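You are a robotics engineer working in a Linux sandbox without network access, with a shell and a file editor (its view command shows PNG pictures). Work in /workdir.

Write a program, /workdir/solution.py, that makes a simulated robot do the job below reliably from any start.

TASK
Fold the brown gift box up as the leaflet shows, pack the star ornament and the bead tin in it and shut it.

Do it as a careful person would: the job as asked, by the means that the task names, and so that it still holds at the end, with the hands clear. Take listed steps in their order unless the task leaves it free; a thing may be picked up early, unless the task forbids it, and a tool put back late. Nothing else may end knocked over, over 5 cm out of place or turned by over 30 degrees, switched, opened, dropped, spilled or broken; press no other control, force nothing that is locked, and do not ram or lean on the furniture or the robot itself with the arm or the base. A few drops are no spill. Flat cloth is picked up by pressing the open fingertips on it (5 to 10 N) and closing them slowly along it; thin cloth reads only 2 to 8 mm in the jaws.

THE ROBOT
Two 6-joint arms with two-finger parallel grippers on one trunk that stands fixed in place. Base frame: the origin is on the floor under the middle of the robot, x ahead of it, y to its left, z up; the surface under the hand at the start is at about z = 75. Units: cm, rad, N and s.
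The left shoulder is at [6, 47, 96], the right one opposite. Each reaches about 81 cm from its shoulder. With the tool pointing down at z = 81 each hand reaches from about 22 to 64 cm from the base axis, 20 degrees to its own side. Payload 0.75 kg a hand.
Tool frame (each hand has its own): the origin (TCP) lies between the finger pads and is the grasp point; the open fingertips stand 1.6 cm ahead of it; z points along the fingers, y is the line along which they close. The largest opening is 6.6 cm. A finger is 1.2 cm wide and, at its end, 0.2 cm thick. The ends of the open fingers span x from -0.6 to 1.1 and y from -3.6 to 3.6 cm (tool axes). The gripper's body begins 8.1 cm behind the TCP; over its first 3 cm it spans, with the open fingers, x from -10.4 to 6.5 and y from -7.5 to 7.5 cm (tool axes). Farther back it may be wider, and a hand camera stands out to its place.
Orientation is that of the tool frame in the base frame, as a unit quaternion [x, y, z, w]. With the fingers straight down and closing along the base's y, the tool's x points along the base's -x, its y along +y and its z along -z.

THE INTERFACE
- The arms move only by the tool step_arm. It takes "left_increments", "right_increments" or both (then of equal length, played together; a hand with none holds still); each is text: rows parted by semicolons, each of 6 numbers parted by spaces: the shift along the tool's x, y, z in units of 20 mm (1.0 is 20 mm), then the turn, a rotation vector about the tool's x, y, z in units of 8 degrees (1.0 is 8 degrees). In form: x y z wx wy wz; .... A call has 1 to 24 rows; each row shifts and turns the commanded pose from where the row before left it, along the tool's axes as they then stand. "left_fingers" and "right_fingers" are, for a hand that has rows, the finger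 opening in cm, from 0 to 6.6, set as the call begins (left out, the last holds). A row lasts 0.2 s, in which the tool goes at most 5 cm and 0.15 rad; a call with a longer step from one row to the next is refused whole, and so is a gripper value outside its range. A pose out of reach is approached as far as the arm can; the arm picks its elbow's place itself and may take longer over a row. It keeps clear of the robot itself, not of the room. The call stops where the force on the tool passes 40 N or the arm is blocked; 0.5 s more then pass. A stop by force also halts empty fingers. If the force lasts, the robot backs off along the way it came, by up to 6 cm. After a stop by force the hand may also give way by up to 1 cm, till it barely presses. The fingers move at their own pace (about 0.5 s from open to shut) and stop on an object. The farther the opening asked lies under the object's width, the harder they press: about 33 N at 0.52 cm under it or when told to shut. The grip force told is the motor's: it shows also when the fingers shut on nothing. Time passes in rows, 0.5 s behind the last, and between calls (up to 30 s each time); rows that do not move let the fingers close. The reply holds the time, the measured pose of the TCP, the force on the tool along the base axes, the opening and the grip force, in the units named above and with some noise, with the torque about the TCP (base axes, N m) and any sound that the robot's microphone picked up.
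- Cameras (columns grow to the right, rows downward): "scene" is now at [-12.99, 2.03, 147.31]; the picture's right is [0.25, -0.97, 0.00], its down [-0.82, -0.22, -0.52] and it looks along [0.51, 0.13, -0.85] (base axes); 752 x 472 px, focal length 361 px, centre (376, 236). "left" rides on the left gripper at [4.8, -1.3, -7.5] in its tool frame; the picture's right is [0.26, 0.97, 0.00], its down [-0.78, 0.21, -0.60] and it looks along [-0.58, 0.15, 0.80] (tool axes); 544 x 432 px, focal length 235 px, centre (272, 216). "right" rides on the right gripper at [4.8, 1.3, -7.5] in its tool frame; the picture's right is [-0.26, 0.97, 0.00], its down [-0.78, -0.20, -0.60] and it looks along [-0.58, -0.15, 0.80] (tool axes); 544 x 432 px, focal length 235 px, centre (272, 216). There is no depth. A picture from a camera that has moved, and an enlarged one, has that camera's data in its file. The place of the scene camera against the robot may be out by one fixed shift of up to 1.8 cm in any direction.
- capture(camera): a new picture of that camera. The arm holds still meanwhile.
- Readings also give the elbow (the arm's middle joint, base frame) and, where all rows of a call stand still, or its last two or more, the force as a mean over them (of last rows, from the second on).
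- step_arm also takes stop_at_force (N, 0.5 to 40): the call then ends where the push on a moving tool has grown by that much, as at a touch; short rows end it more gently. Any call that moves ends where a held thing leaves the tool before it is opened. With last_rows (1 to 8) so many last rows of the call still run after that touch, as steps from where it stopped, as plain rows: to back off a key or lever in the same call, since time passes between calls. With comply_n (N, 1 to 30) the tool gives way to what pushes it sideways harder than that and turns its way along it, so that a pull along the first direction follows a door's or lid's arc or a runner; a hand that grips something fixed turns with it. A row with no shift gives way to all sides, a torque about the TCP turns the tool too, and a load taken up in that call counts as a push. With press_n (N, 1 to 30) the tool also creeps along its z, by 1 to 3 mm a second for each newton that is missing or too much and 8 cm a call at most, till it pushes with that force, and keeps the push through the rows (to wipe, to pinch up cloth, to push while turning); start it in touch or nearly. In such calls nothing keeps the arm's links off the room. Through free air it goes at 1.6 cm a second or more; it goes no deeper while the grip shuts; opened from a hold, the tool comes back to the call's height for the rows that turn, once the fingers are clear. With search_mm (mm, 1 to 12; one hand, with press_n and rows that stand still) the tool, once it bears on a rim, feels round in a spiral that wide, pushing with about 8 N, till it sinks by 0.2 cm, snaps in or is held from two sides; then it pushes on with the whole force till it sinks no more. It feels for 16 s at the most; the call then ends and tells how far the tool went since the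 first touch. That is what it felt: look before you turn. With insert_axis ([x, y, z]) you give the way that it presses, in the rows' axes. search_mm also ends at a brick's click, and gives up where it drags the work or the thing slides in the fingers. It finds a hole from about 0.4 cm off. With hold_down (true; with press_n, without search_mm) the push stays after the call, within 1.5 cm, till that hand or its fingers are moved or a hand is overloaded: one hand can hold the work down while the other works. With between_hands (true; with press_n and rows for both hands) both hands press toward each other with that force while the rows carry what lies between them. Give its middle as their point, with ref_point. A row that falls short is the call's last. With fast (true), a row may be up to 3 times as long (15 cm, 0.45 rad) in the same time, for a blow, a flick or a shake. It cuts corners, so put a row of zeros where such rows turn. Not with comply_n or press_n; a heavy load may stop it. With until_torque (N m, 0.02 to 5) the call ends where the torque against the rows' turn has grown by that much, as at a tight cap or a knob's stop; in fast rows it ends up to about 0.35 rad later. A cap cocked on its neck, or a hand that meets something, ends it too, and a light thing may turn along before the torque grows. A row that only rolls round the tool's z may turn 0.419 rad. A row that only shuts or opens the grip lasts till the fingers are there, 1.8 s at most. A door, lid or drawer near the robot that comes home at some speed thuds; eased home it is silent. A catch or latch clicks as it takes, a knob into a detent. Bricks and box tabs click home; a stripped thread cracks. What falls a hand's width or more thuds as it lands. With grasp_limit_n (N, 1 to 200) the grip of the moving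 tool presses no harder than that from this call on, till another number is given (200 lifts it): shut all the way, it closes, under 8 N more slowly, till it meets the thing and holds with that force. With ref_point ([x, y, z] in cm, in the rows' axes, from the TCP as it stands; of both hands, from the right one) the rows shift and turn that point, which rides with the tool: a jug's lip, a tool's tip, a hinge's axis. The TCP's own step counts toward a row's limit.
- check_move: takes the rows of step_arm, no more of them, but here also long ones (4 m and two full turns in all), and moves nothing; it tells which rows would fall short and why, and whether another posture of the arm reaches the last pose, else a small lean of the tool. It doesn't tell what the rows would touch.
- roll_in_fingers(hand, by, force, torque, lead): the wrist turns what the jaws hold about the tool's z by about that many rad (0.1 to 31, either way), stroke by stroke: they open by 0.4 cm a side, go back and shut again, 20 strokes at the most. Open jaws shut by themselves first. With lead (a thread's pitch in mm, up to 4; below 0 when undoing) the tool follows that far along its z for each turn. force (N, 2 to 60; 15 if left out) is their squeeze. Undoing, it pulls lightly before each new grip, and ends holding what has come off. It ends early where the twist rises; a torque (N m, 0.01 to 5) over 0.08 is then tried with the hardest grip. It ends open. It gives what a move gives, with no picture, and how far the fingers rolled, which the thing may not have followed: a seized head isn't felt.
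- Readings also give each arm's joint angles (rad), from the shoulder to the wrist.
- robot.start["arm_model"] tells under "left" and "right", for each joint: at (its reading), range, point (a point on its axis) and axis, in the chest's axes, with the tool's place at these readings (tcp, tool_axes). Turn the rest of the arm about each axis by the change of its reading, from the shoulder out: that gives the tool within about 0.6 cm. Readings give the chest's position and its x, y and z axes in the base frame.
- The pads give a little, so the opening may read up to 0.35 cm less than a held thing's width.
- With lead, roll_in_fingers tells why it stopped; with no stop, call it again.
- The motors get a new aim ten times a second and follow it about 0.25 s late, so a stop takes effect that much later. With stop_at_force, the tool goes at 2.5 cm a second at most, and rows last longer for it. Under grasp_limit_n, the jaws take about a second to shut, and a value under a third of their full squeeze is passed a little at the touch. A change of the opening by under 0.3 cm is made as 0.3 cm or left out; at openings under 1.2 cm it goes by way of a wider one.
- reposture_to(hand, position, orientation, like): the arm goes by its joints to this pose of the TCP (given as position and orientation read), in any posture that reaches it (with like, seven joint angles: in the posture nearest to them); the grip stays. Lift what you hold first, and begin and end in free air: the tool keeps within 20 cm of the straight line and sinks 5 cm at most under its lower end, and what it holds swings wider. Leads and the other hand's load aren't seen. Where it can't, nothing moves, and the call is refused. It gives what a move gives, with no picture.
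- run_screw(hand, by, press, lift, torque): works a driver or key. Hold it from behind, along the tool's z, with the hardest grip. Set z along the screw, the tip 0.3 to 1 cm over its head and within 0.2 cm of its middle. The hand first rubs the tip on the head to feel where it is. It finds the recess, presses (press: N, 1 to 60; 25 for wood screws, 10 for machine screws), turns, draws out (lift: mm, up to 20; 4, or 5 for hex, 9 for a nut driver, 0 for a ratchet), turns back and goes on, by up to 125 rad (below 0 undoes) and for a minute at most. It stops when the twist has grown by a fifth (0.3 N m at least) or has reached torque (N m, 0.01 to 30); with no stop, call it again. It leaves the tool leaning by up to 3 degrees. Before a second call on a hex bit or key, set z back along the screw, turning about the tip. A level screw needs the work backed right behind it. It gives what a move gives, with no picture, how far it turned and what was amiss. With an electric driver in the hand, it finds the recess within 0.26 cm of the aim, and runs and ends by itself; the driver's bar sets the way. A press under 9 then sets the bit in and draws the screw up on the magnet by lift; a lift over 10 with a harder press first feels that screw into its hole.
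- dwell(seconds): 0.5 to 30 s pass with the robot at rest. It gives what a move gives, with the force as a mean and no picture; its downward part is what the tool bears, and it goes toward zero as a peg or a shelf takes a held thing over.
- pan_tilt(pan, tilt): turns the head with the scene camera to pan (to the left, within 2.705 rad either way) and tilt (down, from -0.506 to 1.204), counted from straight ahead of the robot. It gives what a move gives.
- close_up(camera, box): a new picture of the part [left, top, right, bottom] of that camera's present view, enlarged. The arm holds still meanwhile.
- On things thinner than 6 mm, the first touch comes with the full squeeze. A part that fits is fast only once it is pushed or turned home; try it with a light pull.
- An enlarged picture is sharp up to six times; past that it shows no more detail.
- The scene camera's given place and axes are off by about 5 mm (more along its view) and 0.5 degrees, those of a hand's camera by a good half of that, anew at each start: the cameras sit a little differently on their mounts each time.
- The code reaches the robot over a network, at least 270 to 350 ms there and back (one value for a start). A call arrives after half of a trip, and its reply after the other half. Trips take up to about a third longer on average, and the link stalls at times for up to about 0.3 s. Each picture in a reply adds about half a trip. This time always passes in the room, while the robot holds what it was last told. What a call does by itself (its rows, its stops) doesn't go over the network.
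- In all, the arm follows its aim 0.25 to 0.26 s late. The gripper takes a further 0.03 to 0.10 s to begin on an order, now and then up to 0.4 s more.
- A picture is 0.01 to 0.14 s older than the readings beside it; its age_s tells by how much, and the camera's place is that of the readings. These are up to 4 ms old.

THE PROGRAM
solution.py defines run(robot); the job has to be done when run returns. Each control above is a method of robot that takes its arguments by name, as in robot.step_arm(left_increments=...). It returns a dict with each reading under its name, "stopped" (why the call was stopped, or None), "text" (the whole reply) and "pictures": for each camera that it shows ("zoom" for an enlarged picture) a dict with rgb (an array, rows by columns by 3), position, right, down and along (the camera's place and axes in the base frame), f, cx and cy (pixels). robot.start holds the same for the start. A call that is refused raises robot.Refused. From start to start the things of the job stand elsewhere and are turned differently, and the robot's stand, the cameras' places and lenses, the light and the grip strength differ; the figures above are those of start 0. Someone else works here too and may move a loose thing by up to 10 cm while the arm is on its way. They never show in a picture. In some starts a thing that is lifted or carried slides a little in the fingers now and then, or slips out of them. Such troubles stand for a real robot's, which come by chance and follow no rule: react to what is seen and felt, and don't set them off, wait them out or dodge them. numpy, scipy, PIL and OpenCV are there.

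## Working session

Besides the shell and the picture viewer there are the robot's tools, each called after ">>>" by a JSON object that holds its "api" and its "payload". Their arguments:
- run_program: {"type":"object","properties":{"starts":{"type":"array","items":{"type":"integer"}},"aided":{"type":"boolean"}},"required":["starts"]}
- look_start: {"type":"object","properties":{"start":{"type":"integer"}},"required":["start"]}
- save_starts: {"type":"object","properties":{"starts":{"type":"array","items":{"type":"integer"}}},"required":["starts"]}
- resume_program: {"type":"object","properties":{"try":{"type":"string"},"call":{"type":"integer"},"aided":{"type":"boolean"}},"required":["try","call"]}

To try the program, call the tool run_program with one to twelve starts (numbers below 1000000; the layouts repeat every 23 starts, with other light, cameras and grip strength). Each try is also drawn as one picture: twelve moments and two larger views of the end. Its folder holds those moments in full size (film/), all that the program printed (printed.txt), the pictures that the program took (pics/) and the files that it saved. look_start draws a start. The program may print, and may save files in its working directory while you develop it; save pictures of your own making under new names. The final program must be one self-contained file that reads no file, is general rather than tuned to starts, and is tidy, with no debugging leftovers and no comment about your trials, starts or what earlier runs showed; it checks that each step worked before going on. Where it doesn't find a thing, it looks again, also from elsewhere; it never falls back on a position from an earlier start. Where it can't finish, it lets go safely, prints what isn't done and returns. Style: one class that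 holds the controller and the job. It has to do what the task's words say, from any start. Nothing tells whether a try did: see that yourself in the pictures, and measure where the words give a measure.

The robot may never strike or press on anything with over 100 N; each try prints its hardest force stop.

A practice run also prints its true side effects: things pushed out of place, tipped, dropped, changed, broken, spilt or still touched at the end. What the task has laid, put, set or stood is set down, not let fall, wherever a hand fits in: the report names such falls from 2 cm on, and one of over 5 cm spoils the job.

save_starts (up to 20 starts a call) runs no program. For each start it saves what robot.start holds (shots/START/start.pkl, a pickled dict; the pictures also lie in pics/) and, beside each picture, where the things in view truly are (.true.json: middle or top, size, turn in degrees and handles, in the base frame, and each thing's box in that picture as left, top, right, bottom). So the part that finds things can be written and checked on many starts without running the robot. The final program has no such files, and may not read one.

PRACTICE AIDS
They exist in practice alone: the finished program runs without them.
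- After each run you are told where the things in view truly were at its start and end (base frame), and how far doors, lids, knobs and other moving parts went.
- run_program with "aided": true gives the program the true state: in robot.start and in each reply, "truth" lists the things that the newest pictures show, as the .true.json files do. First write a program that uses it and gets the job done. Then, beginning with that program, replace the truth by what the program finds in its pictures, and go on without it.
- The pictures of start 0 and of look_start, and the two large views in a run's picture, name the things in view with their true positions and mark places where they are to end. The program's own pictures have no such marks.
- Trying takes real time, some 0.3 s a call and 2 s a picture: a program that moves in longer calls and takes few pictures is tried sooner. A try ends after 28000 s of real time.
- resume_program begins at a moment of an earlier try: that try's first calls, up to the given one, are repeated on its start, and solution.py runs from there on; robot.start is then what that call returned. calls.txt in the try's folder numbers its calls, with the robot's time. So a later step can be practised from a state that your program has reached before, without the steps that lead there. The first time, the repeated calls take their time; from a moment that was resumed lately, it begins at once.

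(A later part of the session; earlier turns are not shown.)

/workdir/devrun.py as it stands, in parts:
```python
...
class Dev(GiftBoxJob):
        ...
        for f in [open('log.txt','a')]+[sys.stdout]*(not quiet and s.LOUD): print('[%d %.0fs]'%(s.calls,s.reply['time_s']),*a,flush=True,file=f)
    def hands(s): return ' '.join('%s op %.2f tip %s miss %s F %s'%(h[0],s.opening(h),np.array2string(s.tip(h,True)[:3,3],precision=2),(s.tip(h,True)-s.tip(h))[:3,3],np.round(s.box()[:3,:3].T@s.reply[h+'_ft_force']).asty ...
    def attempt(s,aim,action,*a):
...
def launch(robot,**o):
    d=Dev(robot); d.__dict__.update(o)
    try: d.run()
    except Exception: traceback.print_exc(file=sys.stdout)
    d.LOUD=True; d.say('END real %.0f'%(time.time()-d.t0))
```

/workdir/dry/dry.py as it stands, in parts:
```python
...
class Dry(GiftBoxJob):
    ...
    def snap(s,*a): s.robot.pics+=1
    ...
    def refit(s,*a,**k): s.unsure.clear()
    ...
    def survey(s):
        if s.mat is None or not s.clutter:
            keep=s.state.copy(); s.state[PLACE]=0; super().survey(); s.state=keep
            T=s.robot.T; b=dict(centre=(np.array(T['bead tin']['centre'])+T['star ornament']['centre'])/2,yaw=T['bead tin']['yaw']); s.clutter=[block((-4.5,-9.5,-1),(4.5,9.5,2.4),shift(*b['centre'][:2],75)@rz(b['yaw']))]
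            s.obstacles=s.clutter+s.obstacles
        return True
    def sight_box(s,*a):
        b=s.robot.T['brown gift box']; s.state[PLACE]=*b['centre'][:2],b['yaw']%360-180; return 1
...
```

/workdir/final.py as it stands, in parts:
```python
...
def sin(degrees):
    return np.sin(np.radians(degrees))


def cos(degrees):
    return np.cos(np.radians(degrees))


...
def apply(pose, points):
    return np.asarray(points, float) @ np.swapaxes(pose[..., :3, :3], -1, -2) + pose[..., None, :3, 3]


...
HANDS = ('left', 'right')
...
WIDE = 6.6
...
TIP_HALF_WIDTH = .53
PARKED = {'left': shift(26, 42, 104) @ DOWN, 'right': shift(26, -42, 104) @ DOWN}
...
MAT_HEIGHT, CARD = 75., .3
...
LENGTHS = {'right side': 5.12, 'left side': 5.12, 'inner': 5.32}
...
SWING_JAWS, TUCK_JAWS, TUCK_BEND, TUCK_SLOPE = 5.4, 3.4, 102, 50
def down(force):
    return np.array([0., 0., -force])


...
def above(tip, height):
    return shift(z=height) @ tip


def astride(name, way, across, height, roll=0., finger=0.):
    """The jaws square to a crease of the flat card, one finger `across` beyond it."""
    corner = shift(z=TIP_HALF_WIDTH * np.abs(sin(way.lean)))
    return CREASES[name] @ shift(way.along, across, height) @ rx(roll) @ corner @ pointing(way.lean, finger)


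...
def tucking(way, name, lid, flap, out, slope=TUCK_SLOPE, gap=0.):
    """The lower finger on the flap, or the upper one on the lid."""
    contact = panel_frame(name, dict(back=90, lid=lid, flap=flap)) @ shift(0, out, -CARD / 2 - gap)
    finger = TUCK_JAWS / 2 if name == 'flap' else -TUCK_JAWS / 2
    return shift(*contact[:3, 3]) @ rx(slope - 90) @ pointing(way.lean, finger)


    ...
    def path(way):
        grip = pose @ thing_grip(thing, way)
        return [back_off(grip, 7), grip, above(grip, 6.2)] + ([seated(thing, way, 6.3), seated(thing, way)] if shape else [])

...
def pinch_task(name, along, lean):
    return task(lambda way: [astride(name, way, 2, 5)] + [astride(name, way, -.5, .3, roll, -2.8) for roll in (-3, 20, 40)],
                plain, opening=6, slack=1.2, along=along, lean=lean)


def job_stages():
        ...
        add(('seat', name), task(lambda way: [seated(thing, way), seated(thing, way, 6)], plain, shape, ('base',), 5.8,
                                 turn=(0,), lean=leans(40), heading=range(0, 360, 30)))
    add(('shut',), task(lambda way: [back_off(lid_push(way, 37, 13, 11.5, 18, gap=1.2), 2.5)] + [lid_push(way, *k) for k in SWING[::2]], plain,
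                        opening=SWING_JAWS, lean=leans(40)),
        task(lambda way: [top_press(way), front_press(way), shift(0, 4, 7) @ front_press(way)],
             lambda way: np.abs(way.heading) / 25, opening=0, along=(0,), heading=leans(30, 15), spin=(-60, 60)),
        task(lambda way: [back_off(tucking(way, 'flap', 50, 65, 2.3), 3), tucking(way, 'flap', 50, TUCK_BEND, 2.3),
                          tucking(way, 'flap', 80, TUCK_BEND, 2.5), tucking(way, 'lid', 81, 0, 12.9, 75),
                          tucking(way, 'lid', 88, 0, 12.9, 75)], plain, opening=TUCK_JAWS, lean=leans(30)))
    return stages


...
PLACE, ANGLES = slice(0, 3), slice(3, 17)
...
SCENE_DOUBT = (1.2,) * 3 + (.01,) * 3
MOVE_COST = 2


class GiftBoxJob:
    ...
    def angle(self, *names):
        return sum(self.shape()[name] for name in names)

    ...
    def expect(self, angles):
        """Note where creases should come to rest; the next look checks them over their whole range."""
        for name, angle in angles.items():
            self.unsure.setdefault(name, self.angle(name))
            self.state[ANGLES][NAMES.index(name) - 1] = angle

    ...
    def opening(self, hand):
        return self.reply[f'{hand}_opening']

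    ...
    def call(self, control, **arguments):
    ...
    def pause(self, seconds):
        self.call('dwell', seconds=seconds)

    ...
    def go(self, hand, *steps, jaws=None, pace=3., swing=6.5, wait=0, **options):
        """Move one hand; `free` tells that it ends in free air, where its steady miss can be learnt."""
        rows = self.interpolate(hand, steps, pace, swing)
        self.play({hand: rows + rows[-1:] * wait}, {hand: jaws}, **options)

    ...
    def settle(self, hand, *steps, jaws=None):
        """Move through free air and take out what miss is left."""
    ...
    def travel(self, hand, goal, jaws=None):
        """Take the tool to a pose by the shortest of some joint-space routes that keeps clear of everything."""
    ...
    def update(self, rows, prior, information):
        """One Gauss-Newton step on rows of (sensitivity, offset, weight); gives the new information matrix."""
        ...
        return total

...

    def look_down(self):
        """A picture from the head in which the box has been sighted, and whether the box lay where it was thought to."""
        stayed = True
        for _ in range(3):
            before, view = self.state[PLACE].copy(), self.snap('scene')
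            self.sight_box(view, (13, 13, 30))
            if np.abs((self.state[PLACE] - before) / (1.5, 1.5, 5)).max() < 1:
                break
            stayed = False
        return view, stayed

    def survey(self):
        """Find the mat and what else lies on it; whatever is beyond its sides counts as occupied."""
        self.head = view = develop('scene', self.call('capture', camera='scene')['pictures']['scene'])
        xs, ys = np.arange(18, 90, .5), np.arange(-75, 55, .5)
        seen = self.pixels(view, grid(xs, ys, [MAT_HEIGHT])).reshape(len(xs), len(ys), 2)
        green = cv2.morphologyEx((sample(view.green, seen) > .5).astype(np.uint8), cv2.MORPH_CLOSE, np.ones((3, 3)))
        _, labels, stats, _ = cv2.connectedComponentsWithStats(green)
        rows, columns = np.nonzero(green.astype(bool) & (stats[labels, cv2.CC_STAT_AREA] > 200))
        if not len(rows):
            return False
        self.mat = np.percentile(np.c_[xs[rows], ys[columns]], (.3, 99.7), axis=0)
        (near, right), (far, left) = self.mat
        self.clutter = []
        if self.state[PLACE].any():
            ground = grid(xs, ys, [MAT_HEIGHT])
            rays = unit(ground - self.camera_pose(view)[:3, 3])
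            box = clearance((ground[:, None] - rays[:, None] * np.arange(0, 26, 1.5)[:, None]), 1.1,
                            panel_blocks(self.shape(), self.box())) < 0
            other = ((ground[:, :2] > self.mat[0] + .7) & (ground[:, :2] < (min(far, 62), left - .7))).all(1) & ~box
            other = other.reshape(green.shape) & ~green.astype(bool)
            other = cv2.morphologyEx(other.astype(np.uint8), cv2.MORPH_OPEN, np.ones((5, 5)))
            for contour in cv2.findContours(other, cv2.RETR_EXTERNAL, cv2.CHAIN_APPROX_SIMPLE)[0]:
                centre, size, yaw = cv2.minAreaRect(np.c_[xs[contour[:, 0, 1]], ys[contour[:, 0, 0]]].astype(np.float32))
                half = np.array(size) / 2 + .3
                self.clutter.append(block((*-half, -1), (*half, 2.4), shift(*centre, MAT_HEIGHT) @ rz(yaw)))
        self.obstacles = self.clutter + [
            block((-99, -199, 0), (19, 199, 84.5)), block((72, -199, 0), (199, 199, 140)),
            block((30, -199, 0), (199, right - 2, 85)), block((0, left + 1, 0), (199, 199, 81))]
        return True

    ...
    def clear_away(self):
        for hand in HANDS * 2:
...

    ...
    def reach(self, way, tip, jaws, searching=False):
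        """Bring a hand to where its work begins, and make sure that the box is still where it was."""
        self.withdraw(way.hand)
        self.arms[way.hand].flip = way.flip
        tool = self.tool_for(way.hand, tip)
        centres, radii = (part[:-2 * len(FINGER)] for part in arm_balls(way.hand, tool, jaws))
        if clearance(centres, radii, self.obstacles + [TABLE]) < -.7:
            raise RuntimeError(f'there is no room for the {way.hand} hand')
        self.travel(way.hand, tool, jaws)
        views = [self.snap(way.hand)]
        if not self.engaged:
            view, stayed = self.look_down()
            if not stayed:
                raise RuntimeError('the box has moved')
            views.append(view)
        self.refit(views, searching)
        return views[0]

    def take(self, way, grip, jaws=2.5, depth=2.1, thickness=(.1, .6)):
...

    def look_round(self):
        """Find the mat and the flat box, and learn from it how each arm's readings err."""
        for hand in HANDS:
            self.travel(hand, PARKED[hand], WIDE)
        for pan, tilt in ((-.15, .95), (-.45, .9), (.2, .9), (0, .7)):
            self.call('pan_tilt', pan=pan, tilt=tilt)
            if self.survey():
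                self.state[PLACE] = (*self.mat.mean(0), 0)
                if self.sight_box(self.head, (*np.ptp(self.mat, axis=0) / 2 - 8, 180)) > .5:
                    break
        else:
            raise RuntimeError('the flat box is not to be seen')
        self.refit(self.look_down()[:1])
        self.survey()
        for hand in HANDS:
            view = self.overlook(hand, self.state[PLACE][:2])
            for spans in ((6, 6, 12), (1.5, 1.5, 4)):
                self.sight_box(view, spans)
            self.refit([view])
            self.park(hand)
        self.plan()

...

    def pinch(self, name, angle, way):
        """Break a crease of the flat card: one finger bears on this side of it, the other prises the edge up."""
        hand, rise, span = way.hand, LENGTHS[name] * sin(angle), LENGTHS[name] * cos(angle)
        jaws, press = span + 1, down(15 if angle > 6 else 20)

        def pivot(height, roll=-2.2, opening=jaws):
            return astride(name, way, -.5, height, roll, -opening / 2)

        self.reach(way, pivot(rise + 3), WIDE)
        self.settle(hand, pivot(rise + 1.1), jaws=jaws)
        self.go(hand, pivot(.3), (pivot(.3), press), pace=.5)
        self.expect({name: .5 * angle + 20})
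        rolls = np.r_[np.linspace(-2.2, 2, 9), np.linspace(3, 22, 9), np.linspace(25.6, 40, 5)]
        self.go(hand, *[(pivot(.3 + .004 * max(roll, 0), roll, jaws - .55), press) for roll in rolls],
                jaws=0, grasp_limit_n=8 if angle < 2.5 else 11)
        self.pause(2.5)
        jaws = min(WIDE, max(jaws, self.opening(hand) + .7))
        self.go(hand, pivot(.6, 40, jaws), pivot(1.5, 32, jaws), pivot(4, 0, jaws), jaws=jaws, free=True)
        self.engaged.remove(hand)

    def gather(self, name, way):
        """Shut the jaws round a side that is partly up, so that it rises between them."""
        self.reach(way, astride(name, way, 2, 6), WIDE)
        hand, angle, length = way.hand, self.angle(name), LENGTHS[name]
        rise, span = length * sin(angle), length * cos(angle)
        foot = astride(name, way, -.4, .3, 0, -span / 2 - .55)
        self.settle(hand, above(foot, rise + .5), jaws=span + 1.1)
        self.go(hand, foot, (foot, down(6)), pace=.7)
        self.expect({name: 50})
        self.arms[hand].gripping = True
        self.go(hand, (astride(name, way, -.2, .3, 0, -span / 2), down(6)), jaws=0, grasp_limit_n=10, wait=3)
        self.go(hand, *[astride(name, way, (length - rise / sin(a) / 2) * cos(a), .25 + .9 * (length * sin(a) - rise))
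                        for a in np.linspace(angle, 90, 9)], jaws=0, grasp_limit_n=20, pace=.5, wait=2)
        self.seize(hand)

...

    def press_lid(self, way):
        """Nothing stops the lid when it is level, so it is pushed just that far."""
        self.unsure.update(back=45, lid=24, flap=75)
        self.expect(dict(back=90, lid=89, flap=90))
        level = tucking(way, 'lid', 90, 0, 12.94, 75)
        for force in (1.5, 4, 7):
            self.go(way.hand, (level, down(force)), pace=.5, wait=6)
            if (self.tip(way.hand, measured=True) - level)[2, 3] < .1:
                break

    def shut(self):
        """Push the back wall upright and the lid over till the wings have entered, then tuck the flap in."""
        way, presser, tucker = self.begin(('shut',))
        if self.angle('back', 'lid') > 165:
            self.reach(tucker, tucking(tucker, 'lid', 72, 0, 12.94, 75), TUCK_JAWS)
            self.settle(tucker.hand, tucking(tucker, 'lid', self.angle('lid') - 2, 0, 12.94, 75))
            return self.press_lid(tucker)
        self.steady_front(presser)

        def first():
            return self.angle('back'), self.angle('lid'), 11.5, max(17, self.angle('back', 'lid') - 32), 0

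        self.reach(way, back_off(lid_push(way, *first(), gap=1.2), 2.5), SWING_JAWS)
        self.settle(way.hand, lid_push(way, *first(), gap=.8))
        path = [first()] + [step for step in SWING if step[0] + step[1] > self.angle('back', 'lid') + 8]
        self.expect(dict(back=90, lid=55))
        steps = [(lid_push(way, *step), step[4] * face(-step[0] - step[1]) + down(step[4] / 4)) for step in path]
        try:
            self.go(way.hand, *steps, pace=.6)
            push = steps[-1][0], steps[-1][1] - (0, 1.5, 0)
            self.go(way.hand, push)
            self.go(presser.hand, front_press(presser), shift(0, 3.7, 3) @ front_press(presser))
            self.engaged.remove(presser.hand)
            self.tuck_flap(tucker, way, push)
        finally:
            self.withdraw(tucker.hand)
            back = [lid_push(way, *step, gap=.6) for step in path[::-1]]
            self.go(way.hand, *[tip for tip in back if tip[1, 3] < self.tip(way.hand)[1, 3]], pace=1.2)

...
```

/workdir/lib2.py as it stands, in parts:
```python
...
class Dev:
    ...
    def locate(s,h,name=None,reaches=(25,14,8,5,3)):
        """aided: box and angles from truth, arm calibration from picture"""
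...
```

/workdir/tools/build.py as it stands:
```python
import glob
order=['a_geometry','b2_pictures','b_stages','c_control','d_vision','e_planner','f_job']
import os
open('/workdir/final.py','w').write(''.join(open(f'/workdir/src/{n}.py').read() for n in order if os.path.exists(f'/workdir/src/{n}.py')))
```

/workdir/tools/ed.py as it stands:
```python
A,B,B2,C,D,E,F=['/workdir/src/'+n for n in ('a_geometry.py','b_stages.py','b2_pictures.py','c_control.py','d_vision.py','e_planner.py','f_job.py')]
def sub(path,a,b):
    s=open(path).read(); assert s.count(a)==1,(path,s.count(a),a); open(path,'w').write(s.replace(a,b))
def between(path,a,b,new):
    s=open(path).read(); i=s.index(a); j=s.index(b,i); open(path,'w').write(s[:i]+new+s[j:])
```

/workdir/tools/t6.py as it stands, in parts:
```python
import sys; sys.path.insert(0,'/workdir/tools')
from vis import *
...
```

View /workdir/m.png

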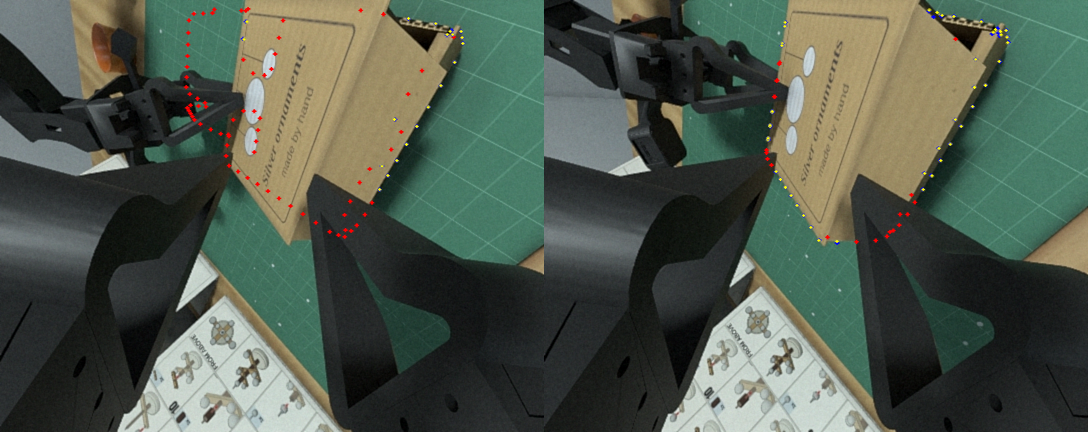

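```bash
cd /workdir
python - <<'EOF'
import sys; sys.path.insert(0,'/workdir/tools')
from ed import *
between(F,'    def pinch(self','    def gather(self','''    def pinch(self, name, angle, way):
        """Break a crease of the flat card: one finger bears on this side of it, the other prises the edge up."""
        hand, rise, span = way.hand, LENGTHS[name] * sin(angle), LENGTHS[name] * cos(angle)
        jaws, press = span + 1, down(15 if angle > 6 else 20)

        def pivot(height, roll, opening=jaws):
            return astride(name, way, -.5, height, roll, -opening / 2)

        def touch(pose, finger):
            self.go(hand, pose, (pose, press), pace=.5, wait=1)
            return apply(self.tip(hand, True), [(0, finger, 0)])[0, 2] - TIP_HALF_WIDTH * abs(sin(way.lean))

        self.reach(way, pivot(rise + 3, 0), WIDE)
        self.settle(hand, pivot(rise + 1.3, -2), jaws=jaws)
        mat = touch(pivot(jaws * sin(8), -8), jaws / 2)
        card = touch(pivot(mat + CARD, 3), -jaws / 2)
        sag = (self.tip(hand, True) - self.tip(hand))[2, 1]
        level = np.clip(np.degrees((mat - card) / jaws - sag), -7, 2) + .8 + min(angle, 10) / 4
        self.go(hand, (pivot(card, level), press), wait=1)
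        self.expect({name: .5 * angle + 20})
        squeeze = dict(jaws=span - .9, grasp_limit_n=8 if angle < 2.5 else 11)
        self.go(hand, *[(pivot(card, level, jaws - closed), press) for closed in (0, .25, .5, .75)], wait=3, **squeeze)
        rolls = level + np.r_[np.linspace(.5, 3, 5), np.linspace(4.5, 24, 9), np.linspace(27.6, 42, 5)]
        if self.opening(hand) > span - .4:
            self.go(hand, *[(pivot(card + .004 * roll, roll, jaws - .65), press) for roll in rolls], **squeeze)
            self.pause(2.5)
        jaws, tip = min(WIDE, max(jaws, self.opening(hand) + .7)), self.tip(hand)
        self.go(hand, above(tip, .4), above(tip, 1.2), pivot(4, 0, jaws), jaws=jaws, free=True)
        self.engaged.remove(hand)

''')
between(F,'    def look_round(self','        self.refit(self.look_down()[:1])','''    def look_round(self):
        """Find the mat and the flat box, and learn from it how each arm's readings err."""
        for hand in HANDS:
            self.travel(hand, PARKED[hand], WIDE)
        self.locate()
''')
between(D,'    def look_down(self','    def survey(self','''    def locate(self):
        """Look for the box all over the mat, turning the head till it is seen."""
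        for pan, tilt in ((-.15, .95), (-.45, .9), (.2, .9), (0, .7)):
            self.call('pan_tilt', pan=pan, tilt=tilt)
            self.state[PLACE] = 0
            if self.survey():
                self.state[PLACE] = (*self.mat.mean(0), 0)
                if self.sight_box(self.head, (*np.ptp(self.mat, axis=0) / 2 - 5, 180)) > LEAST_MATCH:
                    return
        raise RuntimeError('the box is not to be seen')

    def look_down(self):
        """A picture from the head in which the box has been sighted, and whether the box lay where it was thought to."""
        stayed = True
        for _ in range(3):
            before, view = self.state[PLACE].copy(), self.snap('scene')
            if self.sight_box(view, (13, 13, 30)) < LEAST_MATCH:
                self.clear_away()
                self.locate()
            elif np.abs((self.state[PLACE] - before) / (1.5, 1.5, 5)).max() < 1:
                break
            stayed = False
        return view, stayed

''')
sub(C,'MOVE_COST = 2\n','LEAST_MATCH = .25\nMOVE_COST = 2\n')
sub(F,'''            views.append(view)
        self.refit(views, searching)''','''            views.append(view)
        elif searching:
            views.append(self.snap('scene'))
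        self.refit(views, searching)''')
sub(F,'''            self.engaged.remove(presser.hand)
            self.tuck_flap''','''            self.engaged.remove(presser.hand)
            del self.unsure['back']
            self.tuck_flap''')
between(F,'    def press_lid(self','    def shut(self','''    def press_lid(self, way):
        """One finger pushes the lid down till the other meets the front wall, so that it ends level."""
        self.unsure.update(back=45, lid=24, flap=75)
        self.expect(dict(back=90, lid=89, flap=90))
        level = tucking(way, 'lid', 90, 0, 12.7, 90)
        self.go(way.hand, (tucking(way, 'lid', 82, 0, 12.8, 90), down(2)), (level, down(3)), (level, down(12)), pace=.5, swing=3, wait=6)

''')
sub(B,'''tucking(way, 'lid', 88, 0, 12.9, 75)]''','''tucking(way, 'lid', 90, 0, 12.7, 90)]''')
sub(F,'''tucking(tucker, 'lid', 72, 0, 12.94, 75), TUCK_JAWS)''','''tucking(tucker, 'lid', 70, 0, 12.8, 90), TUCK_JAWS)''')
sub(F,'''tucking(tucker, 'lid', self.angle('lid') - 2, 0, 12.94, 75))''','''tucking(tucker, 'lid', self.angle('back', 'lid') - 93, 0, 12.8, 90))''')
EOF
python tools/build.py; cat tools/dry.py
```

```text
"""kinematic dry run of final.py with perfect vision: python tools/dry.py starts..."""
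import sys,pickle,json,time,os; sys.path.insert(0,'/workdir')
os.environ['OMP_NUM_THREADS']=os.environ['OPENBLAS_NUM_THREADS']='1'
import numpy as np
from final import *
np.set_printoptions(precision=1,suppress=True,linewidth=200)
def truth(s):
    T={}
    for c in ('scene','left','right'):
        t=json.load(open(f'/workdir/shots/{s}/pics/000_{c}.true.json'))
        for k in (t if isinstance(t,list) else t['things']): T[k['name']]=k
    return T
class Robot:
    class Refused(Exception): pass
    def __init__(s,n):
        s.start=pickle.load(open(f'/workdir/shots/{n}/start.pkl','rb')); s.T=truth(n)
        s.now={k:v for k,v in s.start.items() if k!='pictures'}; s.now['text']='time_s'; s.now['stopped']=None; s.t=0; s.calls=0; s.pics=0
    def step_arm(s,**a):
        for h in HANDS:
            if h+'_increments' in a:
                p=np.array(s.now[h+'_position']); R=Rotation.from_quat(s.now[h+'_orientation']); rows=a[h+'_increments'].split(';'); assert len(rows)<=24
                for r in rows:
                    v=np.array(r.split(),float); assert np.linalg.norm(v[:3])<2.5 and np.linalg.norm(v[3:])*8<8.59
                    p=p+R.apply(2*v[:3]); R=R*Rotation.from_rotvec(np.radians(8*v[3:]))
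                s.now[h+'_position']=p.tolist(); s.now[h+'_orientation']=R.as_quat().tolist()
                if h+'_fingers' in a: assert 0<=a[h+'_fingers']<=6.6; s.now[h+'_opening']=max(.2,a[h+'_fingers'])
        s.t+=len(rows)*.2+.85; s.calls+=1; return dict(s.now)
    def capture(s,camera): s.t+=.5; s.pics+=1; return dict(s.now,pictures={camera:s.start['pictures'][camera]})
    def dwell(s,seconds): s.t+=seconds; s.calls+=1; return dict(s.now)
    def check_move(s,**a): return dict(text='')
    def pan_tilt(s,**a): return dict(s.now)
V=os.environ.get('V')
class Dry(GiftBoxJob):
    def compensate(s,hand,joints,force):
        super().compensate(hand,joints,force); return forward(hand,joints)[-1]
    def snap(s,*a): s.robot.pics+=1
    clicks=property(lambda s:1,lambda s,v:None)
    def look_down(s): return None,True
    def refit(s,*a,**k): s.unsure.clear()
    def seize(s,hand,*a,**k): super().seize(hand,-1,9)
    def survey(s):
        if s.mat is None or not s.clutter:
            keep=s.state.copy(); s.state[PLACE]=0; super().survey(); s.state=keep
            T=s.robot.T; b=dict(centre=(np.array(T['bead tin']['centre'])+T['star ornament']['centre'])/2,yaw=T['bead tin']['yaw']); s.clutter=[block((-4.5,-9.5,-1),(4.5,9.5,2.4),shift(*b['centre'][:2],75)@rz(b['yaw']))]
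            s.obstacles=s.clutter+s.obstacles
        return True
    def sight_box(s,*a):
        b=s.robot.T['brown gift box']; s.state[PLACE]=*b['centre'][:2],b['yaw']%360-180; return 1
    def find_thing(s,name,view,guess,spans):
        if spans[0]==4: return Record(place=np.array(guess),height=75.3)
        t=s.robot.T[name]; return Record(place=np.array([*t['centre'][:2],t['yaw']]),height=75.6)
    def plan(s):
        t=time.time(); super().plan(); print(' plan %.0fs'%(time.time()-t),len(s.places),'mat',s.mat.ravel(),'box',s.state[PLACE]); s.worst=[]
    def begin(s,key,extra=0.):
        ways=super().begin(key,extra); c=s.weigh(key,s.state[None,PLACE])[0][0][ways[0].index]; s.worst.append((round(float(c),1),key))
        if V: print('  ',key,s.state[PLACE],'cost %.1f best %.1f'%(c,s.stages[key].table.min()),[' '.join(str(v) for k,v in vars(w).items() if k!='index') for w in ways])
        return ways
    def haul(s,hand,*a):
        p=s.state[PLACE].copy(); super().haul(hand,*a); s.hauls=getattr(s,'hauls',0)+1
        if V: print('   haul',hand,p,'->',s.state[PLACE])
if __name__=='__main__':
    for n in sys.argv[1:]:
        print('start',n); t=time.time(); r=Robot(int(n)); d=Dry(r); d.run()
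        print(' robot time %.0f calls %d pics %d real %.0f hauls %d'%(r.t,r.calls,r.pics,time.time()-t,getattr(d,'hauls',0)),'worst',sorted(d.worst)[::-1][:5],flush=True)
```

```bash
cd /workdir; python - <<'EOF'
import sys; sys.path.insert(0,'/workdir/tools')
from ed import *
sub(B,'for roll in (-3, 20, 40)]','for roll in (-8, 20, 40)]')
sub('/workdir/devrun.py',"'%s op %.2f tip %s miss %s F %s'%(h[0],s.opening(h),","'%s op %.2f r%.1f tip %s miss %s F %s'%(h[0],s.opening(h),np.degrees(np.arcsin(s.tip(h,True)[2,1])),")
EOF
python tools/build.py; cat > solution.py <<'EOF'
import sys; sys.path.insert(0,'/workdir')
from devrun import launch
def run(robot): launch(robot,REPAIR=False,STOP='back ear')
EOF
(V=1 timeout 300 python tools/dry.py 3 > dry/3.txt 2>&1 &); V=1 timeout 300 python tools/dry.py 6 > dry/6.txt 2>&1; sleep 5; grep -B3 -A2 "no room" dry/3.txt dry/6.txt | cut -c1-190; tail -n2 dry/3.txt dry/6.txt | cut -c1-250
```

```text
dry/3.txt-   ('ear', 'right front ear') [ 39.5 -19.    7.5] cost 4.1 best 3.7 ['right 18.0 0.0', 'left 4.0 11.0 34.0 90.0 0.0 0.0']
dry/3.txt-   ('ear', 'left front ear') [ 39.5 -19.    7.5] cost 2.2 best 2.0 ['right 6.0 0.0', 'left -4.0 11.0 34.0 135.0 45.0 180.0']
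dry/3.txt-   ('curl',) [ 39.5 -19.    7.5] cost 2.3 best 0.2 ['left 0.0 -32.0 180.0']
dry/3.txt:Trying to fold the front up and roll it in: there is no room for the left hand.
dry/3.txt-   ('curl',) [ 39.5 -19.    7.5] cost 2.3 best 0.2 ['left 0.0 -40.0 180.0']
dry/3.txt:Trying to fold the front up and roll it in: there is no room for the left hand.
dry/3.txt-   ('curl',) [ 39.5 -19.    7.5] cost 2.3 best 0.2 ['left 1.0 -40.0 180.0']
dry/3.txt:Trying to fold the front up and roll it in: there is no room for the left hand.
dry/3.txt-   ('curl',) [ 39.5 -19.    7.5] cost 2.5 best 0.2 ['left 1.0 -32.0 180.0']
dry/3.txt-   haul left [ 39.5 -19.    7.5] -> [ 35.5 -14.5  -7.5]
--
dry/6.txt-   ('ear', 'right front ear') [38.5 -2.5  7.5] cost 0.7 best 0.4 ['left 0.0 0.0', 'right -4.0 -22.0 4.0 135.0 45.0 0.0']
dry/6.txt-   ('ear', 'left front ear') [38.5 -2.5  7.5] cost 1.2 best 0.5 ['left 6.0 0.0', 'right -4.0 -15.0 4.0 135.0 45.0 0.0']
dry/6.txt-   ('curl',) [38.5 -2.5  7.5] cost 2.4 best 0.1 ['left 1.0 -40.0 180.0']
dry/6.txt:Trying to fold the front up and roll it in: there is no room for the left hand.
dry/6.txt-   haul right [38.5 -2.5  7.5] -> [ 42.5  -2.5 -22.5]
dry/6.txt-   ('curl',) [ 42.5  -2.5 -22.5] cost 0.1 best 0.1 ['left 0.0 0.0 0.0']
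==> dry/3.txt <==
The box is folded, packed and shut.
 robot time 967 calls 359 pics 85 real 46 hauls 7 worst [(4.1, ('ear', 'right front ear')), (3.3, ('back',)), (2.9, ('roll',)), (2.5, ('curl',)), (2.3, ('curl',))]

==> dry/6.txt <==
The box is folded, packed and shut.
 robot time 973 calls 358 pics 87 real 62 hauls 8 worst [(2.7, ('back',)), (2.4, ('curl',)), (2.1, ('pinch', 'right side')), (2.0, ('roll',)), (2.0, ('pinch', 'right side'))]
```

>>> {"api": "run_program", "payload": {"starts": [2,3,8,1], "aided": true}}

```text
start 2: the program ran to its end; ended at 427 s after 159 calls; force stops 0; side effects: none; picture: runs/071_start2/film.png
truly, at the start (base frame, cm): brown gift box middle [44.9, -12.9, 75.1], turned -170.0 degrees; star ornament middle [35.8, 12.6, 76.4], turned -78.0 degrees; brown gift box inside top [44.9, -13.1, 75.3], turned -170.0 degrees; bead tin middle [45.1, 12.9, 76.4], turned -88.0 degrees; ornament board middle [40.6, 12.8, 75.3], turned -88.0 degrees; brown gift box inner wall middle [42.2, 3.3, 75.1], turned to 0.0 degrees (shut 90.0, open 0.0); folded yellow t-shirt middle [40.0, 31.5, 78.1], turned -89.0 degrees; brown gift box wall top middle [42.7, 0.5, 75.1], turned to -0.0 degrees (shut 90.0, open 0.0); brown gift box right front ear middle [33.1, -4.0, 75.1], turned to -0.0 degrees (shut 90.0, open 0.0); brown gift box front wall middle [43.1, -2.3, 75.1], turned to -0.0 degrees (shut 90.0, open 0.0); brown gift box right side middle [34.8, -14.6, 75.1], turned to -0.0 degrees (shut 90.0, open 0.0); folded red t-shirt middle [41.0, 31.9, 76.0], turned -91.0 degrees; brown gift box right back ear middle [36.6, -25.1, 75.1], turned to 0.0 degrees (shut 90.0, open 0.0); brown gift box left front ear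 middle [53.2, -0.6, 75.1], turned to -0.0 degrees (shut 90.0, open 0.0); brown gift box back wall middle [46.7, -23.5, 75.1], turned to -0.0 degrees (shut 90.0, open 0.0); brown gift box right lid wing middle [39.4, -35.4, 75.1], turned to 0.0 degrees (shut 90.0, open 0.0)
truly, at the end (base frame, cm): brown gift box middle [47.0, -16.5, 75.2], turned 143.0 degrees; star ornament middle [35.8, 12.6, 76.4], turned -78.0 degrees; brown gift box inside top [46.9, -16.6, 75.3], turned 143.0 degrees; bead tin middle [45.1, 12.9, 76.4], turned -88.0 degrees; brown gift box lid flap middle [28.7, -41.0, 75.1], turned to -0.0 degrees (shut 90.0, open 0.0); paint dabber middle [39.0, -49.5, 78.9], turned 90.0 degrees; brown gift box lid middle [34.5, -33.3, 75.2], turned to 0.1 degrees (shut 90.0, open 0.0); folded yellow t-shirt middle [40.0, 31.5, 78.1], turned -89.0 degrees; brown gift box right lid wing middle [27.0, -28.0, 75.2], turned to 1.2 degrees (shut 90.0, open 0.0); brown gift box left lid wing middle [41.6, -39.0, 75.2], turned to 0.2 degrees (shut 90.0, open 0.0); folded red t-shirt middle [41.0, 31.9, 76.0], turned -91.0 degrees; brown gift box right back ear middle [34.1, -20.1, 77.7], turned to -1.1 degrees (shut 90.0, open 0.0); brown gift box left back ear middle [47.4, -30.1, 77.6], turned to -0.2 degrees (shut 90.0, open 0.0); orange beaker middle [49.0, -51.0, 77.3], turned 90.0 degrees; brown gift box back wall middle [40.6, -25.1, 75.2], turned to -0.1 degrees (shut 90.0, open 0.0); brown gift box right side middle [40.5, -11.6, 77.7], turned to 79.3 degrees (shut 90.0, open 0.0)
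truly, parts that move: brown gift box inner wall turns from 90 (shut) to 0 (open) degrees: 0 at the start, -0.1 to 0 on the way, -0.1 at the end; brown gift box wall top turns from 90 (shut) to 0 (open) degrees: -0 at the start, -0.1 to -0 on the way, -0.1 at the end; brown gift box right front ear turns from 90 (shut) to 0 (open) degrees: -0 at the start, -3.7 to 0.1 on the way, -1.1 at the end; brown gift box front wall turns from 90 (shut) to 0 (open) degrees: -0 at the start, -0 to 0.7 on the way, 0.2 at the end; brown gift box right side turns from 90 (shut) to 0 (open) degrees: -0 at the start, -0.2 to 137.3 on the way, 79.3 at the end; brown gift box right back ear turns from 90 (shut) to 0 (open) degrees: 0 at the start, -3.8 to 0.4 on the way, -1.1 at the end; brown gift box left front ear turns from 90 (shut) to 0 (open) degrees: -0 at the start, -0.2 to 0.6 on the way, -0.2 at the end; brown gift box back wall turns from 90 (shut) to 0 (open) degrees: -0 at the start, -0.5 to 1.5 on the way, -0.1 at the end
Not done: fold the right back ear in; fold the left back ear in; loosen the inner wall; fold the right front ear in; fold the left front ear in; fold the front up and roll it in; fold the right back ear clear of the back; fold the left back ear clear of the back; fold the back up; fold the right wing in; fold the left wing in; fold the flap in; pack the star ornament; pack the bead tin; shut the lid
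[159 426s] END real 294

start 3: the program ran to its end; ended at 476 s after 180 calls; force stops 1, the hardest at 40 N; side effects: none; picture: runs/071_start3/film.png
truly, at the start (base frame, cm): brown gift box middle [41.7, -22.1, 75.1], turned -147.0 degrees; star ornament middle [38.1, 6.4, 76.4], turned -69.0 degrees; brown gift box inside top [41.8, -22.3, 75.3], turned -147.0 degrees; bead tin middle [47.2, 8.3, 76.4], turned -79.0 degrees; brown gift box right side middle [33.2, -27.7, 75.1], turned to -0.0 degrees (shut 90.0, open 0.0); brown gift box right back ear middle [39.1, -36.6, 75.1], turned to 0.0 degrees (shut 90.0, open 0.0); brown gift box back wall middle [47.6, -31.1, 75.1], turned to -0.0 degrees (shut 90.0, open 0.0); brown gift box right front ear middle [27.3, -18.7, 75.1], turned to -0.0 degrees (shut 90.0, open 0.0); brown gift box right lid wing middle [45.8, -44.9, 75.1], turned to 0.0 degrees (shut 90.0, open 0.0); brown gift box front wall middle [35.9, -13.1, 75.1], turned to -0.0 degrees (shut 90.0, open 0.0); brown gift box lid middle [53.2, -39.6, 75.1], turned to 0.0 degrees (shut 90.0, open 0.0); brown gift box left side middle [50.3, -16.5, 75.1], turned to -0.0 degrees (shut 90.0, open 0.0); brown gift box left back ear middle [56.1, -25.4, 75.1], turned to 0.0 degrees (shut 90.0, open 0.0); brown gift box wall top middle [34.3, -10.7, 75.1], turned to -0.0 degrees (shut 90.0, open 0.0); paint dabber middle [39.0, -54.5, 78.9], turned 90.0 degrees; brown gift box inner wall middle [32.7, -8.3, 75.1], turned to 0.0 degrees (shut 90.0, open 0.0)
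truly, at the end (base frame, cm): brown gift box middle [43.5, -20.6, 75.2], turned -144.0 degrees; star ornament middle [38.1, 6.4, 76.4], turned -69.0 degrees; brown gift box inside top [43.6, -20.7, 75.3], turned -144.0 degrees; bead tin middle [47.2, 8.3, 76.4], turned -79.0 degrees; paint dabber middle [39.0, -54.5, 78.9], turned 90.0 degrees; brown gift box right back ear middle [43.2, -34.1, 77.6], turned to 0.0 degrees (shut 90.0, open 0.0); brown gift box right side middle [36.8, -25.5, 77.6], turned to 75.9 degrees (shut 90.0, open 0.0); folded yellow t-shirt middle [40.0, 26.5, 78.1], turned -89.0 degrees; folded red t-shirt middle [41.0, 26.9, 76.0], turned -91.0 degrees; brown gift box right lid wing middle [48.7, -43.1, 75.2], turned to 1.4 degrees (shut 90.0, open 0.0); brown gift box right front ear middle [30.5, -16.8, 77.6], turned to -0.1 degrees (shut 90.0, open 0.0); orange beaker middle [49.0, -56.0, 77.3], turned 90.0 degrees; brown gift box back wall middle [49.9, -29.2, 75.2], turned to -0.2 degrees (shut 90.0, open 0.0); brown gift box lid middle [55.9, -37.4, 75.1], turned to 0.2 degrees (shut 90.0, open 0.0); brown gift box front wall middle [37.1, -11.9, 75.2], turned to 0.1 degrees (shut 90.0, open 0.0); brown gift box left back ear middle [56.6, -24.2, 77.6], turned to -1.0 degrees (shut 90.0, open 0.0)
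truly, parts that move: brown gift box right side turns from 90 (shut) to 0 (open) degrees: -0 at the start, -0 to 132.8 on the way, 75.9 at the end; brown gift box right back ear turns from 90 (shut) to 0 (open) degrees: 0 at the start, 0 to 0.1 on the way, 0 at the end; brown gift box back wall turns from 90 (shut) to 0 (open) degrees: -0 at the start, -0.8 to 1.9 on the way, -0.2 at the end; brown gift box right front ear turns from 90 (shut) to 0 (open) degrees: -0 at the start, -0.1 to -0 on the way, -0.1 at the end; brown gift box right lid wing turns from 90 (shut) to 0 (open) degrees: 0 at the start, 0 to 1.4 on the way, 1.4 at the end; brown gift box front wall turns from 90 (shut) to 0 (open) degrees: -0 at the start, -0 to 0.6 on the way, 0.1 at the end; brown gift box lid turns from 90 (shut) to 0 (open) degrees: 0 at the start, -0.2 to 0.9 on the way, 0.2 at the end; brown gift box left side turns from 90 (shut) to 0 (open) degrees: -0 at the start, -0 to 127.6 on the way, 74.4 at the end
Trying to fold the right side up: stopped in row 2 (right hand): the force on the tool passed its limit at 40 N (the readings are from after the stop); the commanded pose is now the measured one.
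Not done: fold the right back ear in; fold the left back ear in; loosen the inner wall; fold the right front ear in; fold the left front ear in; fold the front up and roll it in; fold the right back ear clear of the back; fold the left back ear clear of the back; fold the back up; fold the right wing in; fold the left wing in; fold the flap in; pack the star ornament; pack the bead tin; shut the lid
[180 475s] END real 297

start 8: the program ran to its end; ended at 329 s after 117 calls; force stops 0; side effects: none; picture: runs/071_start8/film.png
truly, at the start (base frame, cm): brown gift box middle [48.7, -3.2, 75.1], turned 179.0 degrees; star ornament middle [36.1, 23.2, 76.4], turned -79.0 degrees; brown gift box inside top [48.7, -3.3, 75.3], turned 179.0 degrees; bead tin middle [45.3, 23.5, 76.4], turned -89.0 degrees; brown gift box right side middle [38.5, -3.0, 75.1], turned to -0.0 degrees (shut 90.0, open 0.0); brown gift box right back ear middle [38.2, -13.6, 75.1], turned to 0.0 degrees (shut 90.0, open 0.0); brown gift box right front ear middle [38.7, 7.8, 75.1], turned to -0.0 degrees (shut 90.0, open 0.0); ornament board middle [40.9, 23.3, 75.3], turned -89.0 degrees; brown gift box back wall middle [48.4, -13.9, 75.1], turned to -0.0 degrees (shut 90.0, open 0.0); brown gift box front wall middle [48.9, 7.6, 75.1], turned to -0.0 degrees (shut 90.0, open 0.0); brown gift box wall top middle [49.0, 10.4, 75.1], turned to -0.0 degrees (shut 90.0, open 0.0); brown gift box inner wall middle [49.0, 13.3, 75.1], turned to 0.0 degrees (shut 90.0, open 0.0); folded yellow t-shirt middle [40.0, 41.5, 78.1], turned -89.0 degrees; brown gift box right lid wing middle [39.0, -24.2, 75.1], turned to 0.0 degrees (shut 90.0, open 0.0); folded red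 t-shirt middle [41.0, 41.9, 76.0], turned -91.0 degrees; brown gift box left side middle [58.9, -3.4, 75.1], turned to -0.0 degrees (shut 90.0, open 0.0)
truly, at the end (base frame, cm): brown gift box middle [44.0, -4.9, 75.2], turned 150.0 degrees; star ornament middle [36.1, 23.2, 76.4], turned -79.0 degrees; brown gift box inside top [43.9, -5.1, 75.3], turned 150.0 degrees; bead tin middle [45.3, 23.5, 76.4], turned -89.0 degrees; paint dabber middle [39.0, -39.5, 78.9], turned 90.0 degrees; folded yellow t-shirt middle [40.0, 41.5, 78.1], turned -89.0 degrees; brown gift box lid flap middle [28.6, -31.4, 75.1], turned to -0.0 degrees (shut 90.0, open 0.0); folded red t-shirt middle [41.0, 41.9, 76.0], turned -91.0 degrees; brown gift box lid middle [33.5, -23.0, 75.1], turned to 0.1 degrees (shut 90.0, open 0.0); brown gift box left lid wing middle [41.2, -27.9, 75.2], turned to 0.8 degrees (shut 90.0, open 0.0); orange beaker middle [49.0, -41.0, 77.3], turned 90.0 degrees; brown gift box right lid wing middle [25.4, -18.7, 75.2], turned to 1.0 degrees (shut 90.0, open 0.0); ornament board middle [40.9, 23.3, 75.3], turned -89.0 degrees; brown gift box left back ear middle [45.7, -18.3, 77.7], turned to -0.8 degrees (shut 90.0, open 0.0); brown gift box right back ear middle [31.5, -10.0, 77.6], turned to -1.2 degrees (shut 90.0, open 0.0); brown gift box back wall middle [38.6, -14.2, 75.2], turned to -0.2 degrees (shut 90.0, open 0.0)
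truly, parts that move: brown gift box right side turns from 90 (shut) to 0 (open) degrees: -0 at the start, -0 to 135.7 on the way, 78.3 at the end; brown gift box right back ear turns from 90 (shut) to 0 (open) degrees: 0 at the start, -1.8 to 0.2 on the way, -1.2 at the end; brown gift box right front ear turns from 90 (shut) to 0 (open) degrees: -0 at the start, -1.7 to -0 on the way, -1.2 at the end; brown gift box back wall turns from 90 (shut) to 0 (open) degrees: -0 at the start, -1 to 0.3 on the way, -0.2 at the end; brown gift box front wall turns from 90 (shut) to 0 (open) degrees: -0 at the start, -0 to 0.7 on the way, 0.7 at the end; brown gift box wall top turns from 90 (shut) to 0 (open) degrees: -0 at the start, -0 to -0 on the way, -0 at the end; brown gift box inner wall turns from 90 (shut) to 0 (open) degrees: 0 at the start, 0 to 0 on the way, -0 at the end; brown gift box right lid wing turns from 90 (shut) to 0 (open) degrees: 0 at the start, 0 to 1 on the way, 1 at the end
Not done: fold the right back ear in; fold the left back ear in; loosen the inner wall; fold the right front ear in; fold the left front ear in; fold the front up and roll it in; fold the right back ear clear of the back; fold the left back ear clear of the back; fold the back up; fold the right wing in; fold the left wing in; fold the flap in; pack the star ornament; pack the bead tin; shut the lid
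[117 328s] END real 244

start 1: the program ran to its end; ended at 314 s after 116 calls; force stops 0; side effects: none; picture: runs/071_start1/film.png
truly, at the start (base frame, cm): brown gift box middle [50.9, -16.5, 75.1], turned -176.0 degrees; star ornament middle [41.8, 10.1, 76.4], turned -79.0 degrees; brown gift box inside top [50.9, -16.6, 75.3], turned -176.0 degrees; bead tin middle [51.1, 10.3, 76.4], turned -89.0 degrees; brown gift box right side middle [40.7, -17.1, 75.1], turned to -0.0 degrees (shut 90.0, open 0.0); brown gift box right front ear middle [40.0, -6.4, 75.1], turned to -0.0 degrees (shut 90.0, open 0.0); brown gift box right back ear middle [41.4, -27.8, 75.1], turned to 0.0 degrees (shut 90.0, open 0.0); brown gift box front wall middle [50.2, -5.7, 75.1], turned to -0.0 degrees (shut 90.0, open 0.0); brown gift box wall top middle [50.0, -2.9, 75.1], turned to -0.0 degrees (shut 90.0, open 0.0); brown gift box inner wall middle [49.8, 0.0, 75.1], turned to 0.0 degrees (shut 90.0, open 0.0); brown gift box back wall middle [51.6, -27.2, 75.1], turned to -0.0 degrees (shut 90.0, open 0.0); ornament board middle [46.6, 10.2, 75.3], turned -89.0 degrees; brown gift box right lid wing middle [43.2, -38.3, 75.1], turned to 0.0 degrees (shut 90.0, open 0.0); brown gift box left side middle [61.1, -15.8, 75.1], turned to -0.0 degrees (shut 90.0, open 0.0); brown gift box left front ear middle [60.3, -5.0, 75.1], turned to -0.0 degrees (shut 90.0, open 0.0); brown gift box lid middle [52.3, -37.3, 75.1], turned to 0.0 degrees (shut 90.0, open 0.0)
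truly, at the end (base frame, cm): brown gift box middle [42.5, -16.0, 75.2], turned -173.0 degrees; star ornament middle [41.8, 10.1, 76.4], turned -79.0 degrees; brown gift box inside top [42.5, -16.1, 75.3], turned -173.0 degrees; bead tin middle [51.1, 10.3, 76.4], turned -89.0 degrees; brown gift box right lid wing middle [36.0, -38.2, 75.2], turned to 0.9 degrees (shut 90.0, open 0.0); brown gift box right back ear middle [35.6, -27.5, 77.6], turned to -0.0 degrees (shut 90.0, open 0.0); paint dabber middle [44.0, -54.5, 78.9], turned 90.0 degrees; brown gift box lid middle [45.0, -36.7, 75.1], turned to 0.1 degrees (shut 90.0, open 0.0); brown gift box lid flap middle [46.2, -46.4, 75.1], turned to -0.0 degrees (shut 90.0, open 0.0); folded yellow t-shirt middle [45.0, 26.5, 78.1], turned -89.0 degrees; brown gift box back wall middle [43.8, -26.6, 75.2], turned to -0.2 degrees (shut 90.0, open 0.0); folded red t-shirt middle [46.0, 26.9, 76.0], turned -91.0 degrees; brown gift box right side middle [34.3, -17.0, 77.6], turned to 76.2 degrees (shut 90.0, open 0.0); brown gift box left back ear middle [51.9, -25.6, 77.7], turned to -1.3 degrees (shut 90.0, open 0.0); brown gift box left lid wing middle [54.2, -36.0, 75.2], turned to 0.7 degrees (shut 90.0, open 0.0); orange beaker middle [54.0, -56.0, 77.3], turned 90.0 degrees
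truly, parts that move: brown gift box right side turns from 90 (shut) to 0 (open) degrees: -0 at the start, -0 to 132.9 on the way, 76.2 at the end; brown gift box right front ear turns from 90 (shut) to 0 (open) degrees: -0 at the start, -0.4 to -0 on the way, -0.3 at the end; brown gift box right back ear turns from 90 (shut) to 0 (open) degrees: 0 at the start, 0 to 0.2 on the way, -0 at the end; brown gift box front wall turns from 90 (shut) to 0 (open) degrees: -0 at the start, -0 to 1.1 on the way, 0.9 at the end; brown gift box wall top turns from 90 (shut) to 0 (open) degrees: -0 at the start, -0 to 0.1 on the way, -0 at the end; brown gift box inner wall turns from 90 (shut) to 0 (open) degrees: 0 at the start, -0.1 to 0.1 on the way, 0 at the end; brown gift box back wall turns from 90 (shut) to 0 (open) degrees: -0 at the start, -1.4 to 0.3 on the way, -0.2 at the end; brown gift box right lid wing turns from 90 (shut) to 0 (open) degrees: 0 at the start, 0 to 0.9 on the way, 0.9 at the end
Not done: fold the right back ear in; fold the left back ear in; loosen the inner wall; fold the right front ear in; fold the left front ear in; fold the front up and roll it in; fold the right back ear clear of the back; fold the left back ear clear of the back; fold the back up; fold the right wing in; fold the left wing in; fold the flap in; pack the star ornament; pack the bead tin; shut the lid
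[116 314s] END real 231
```

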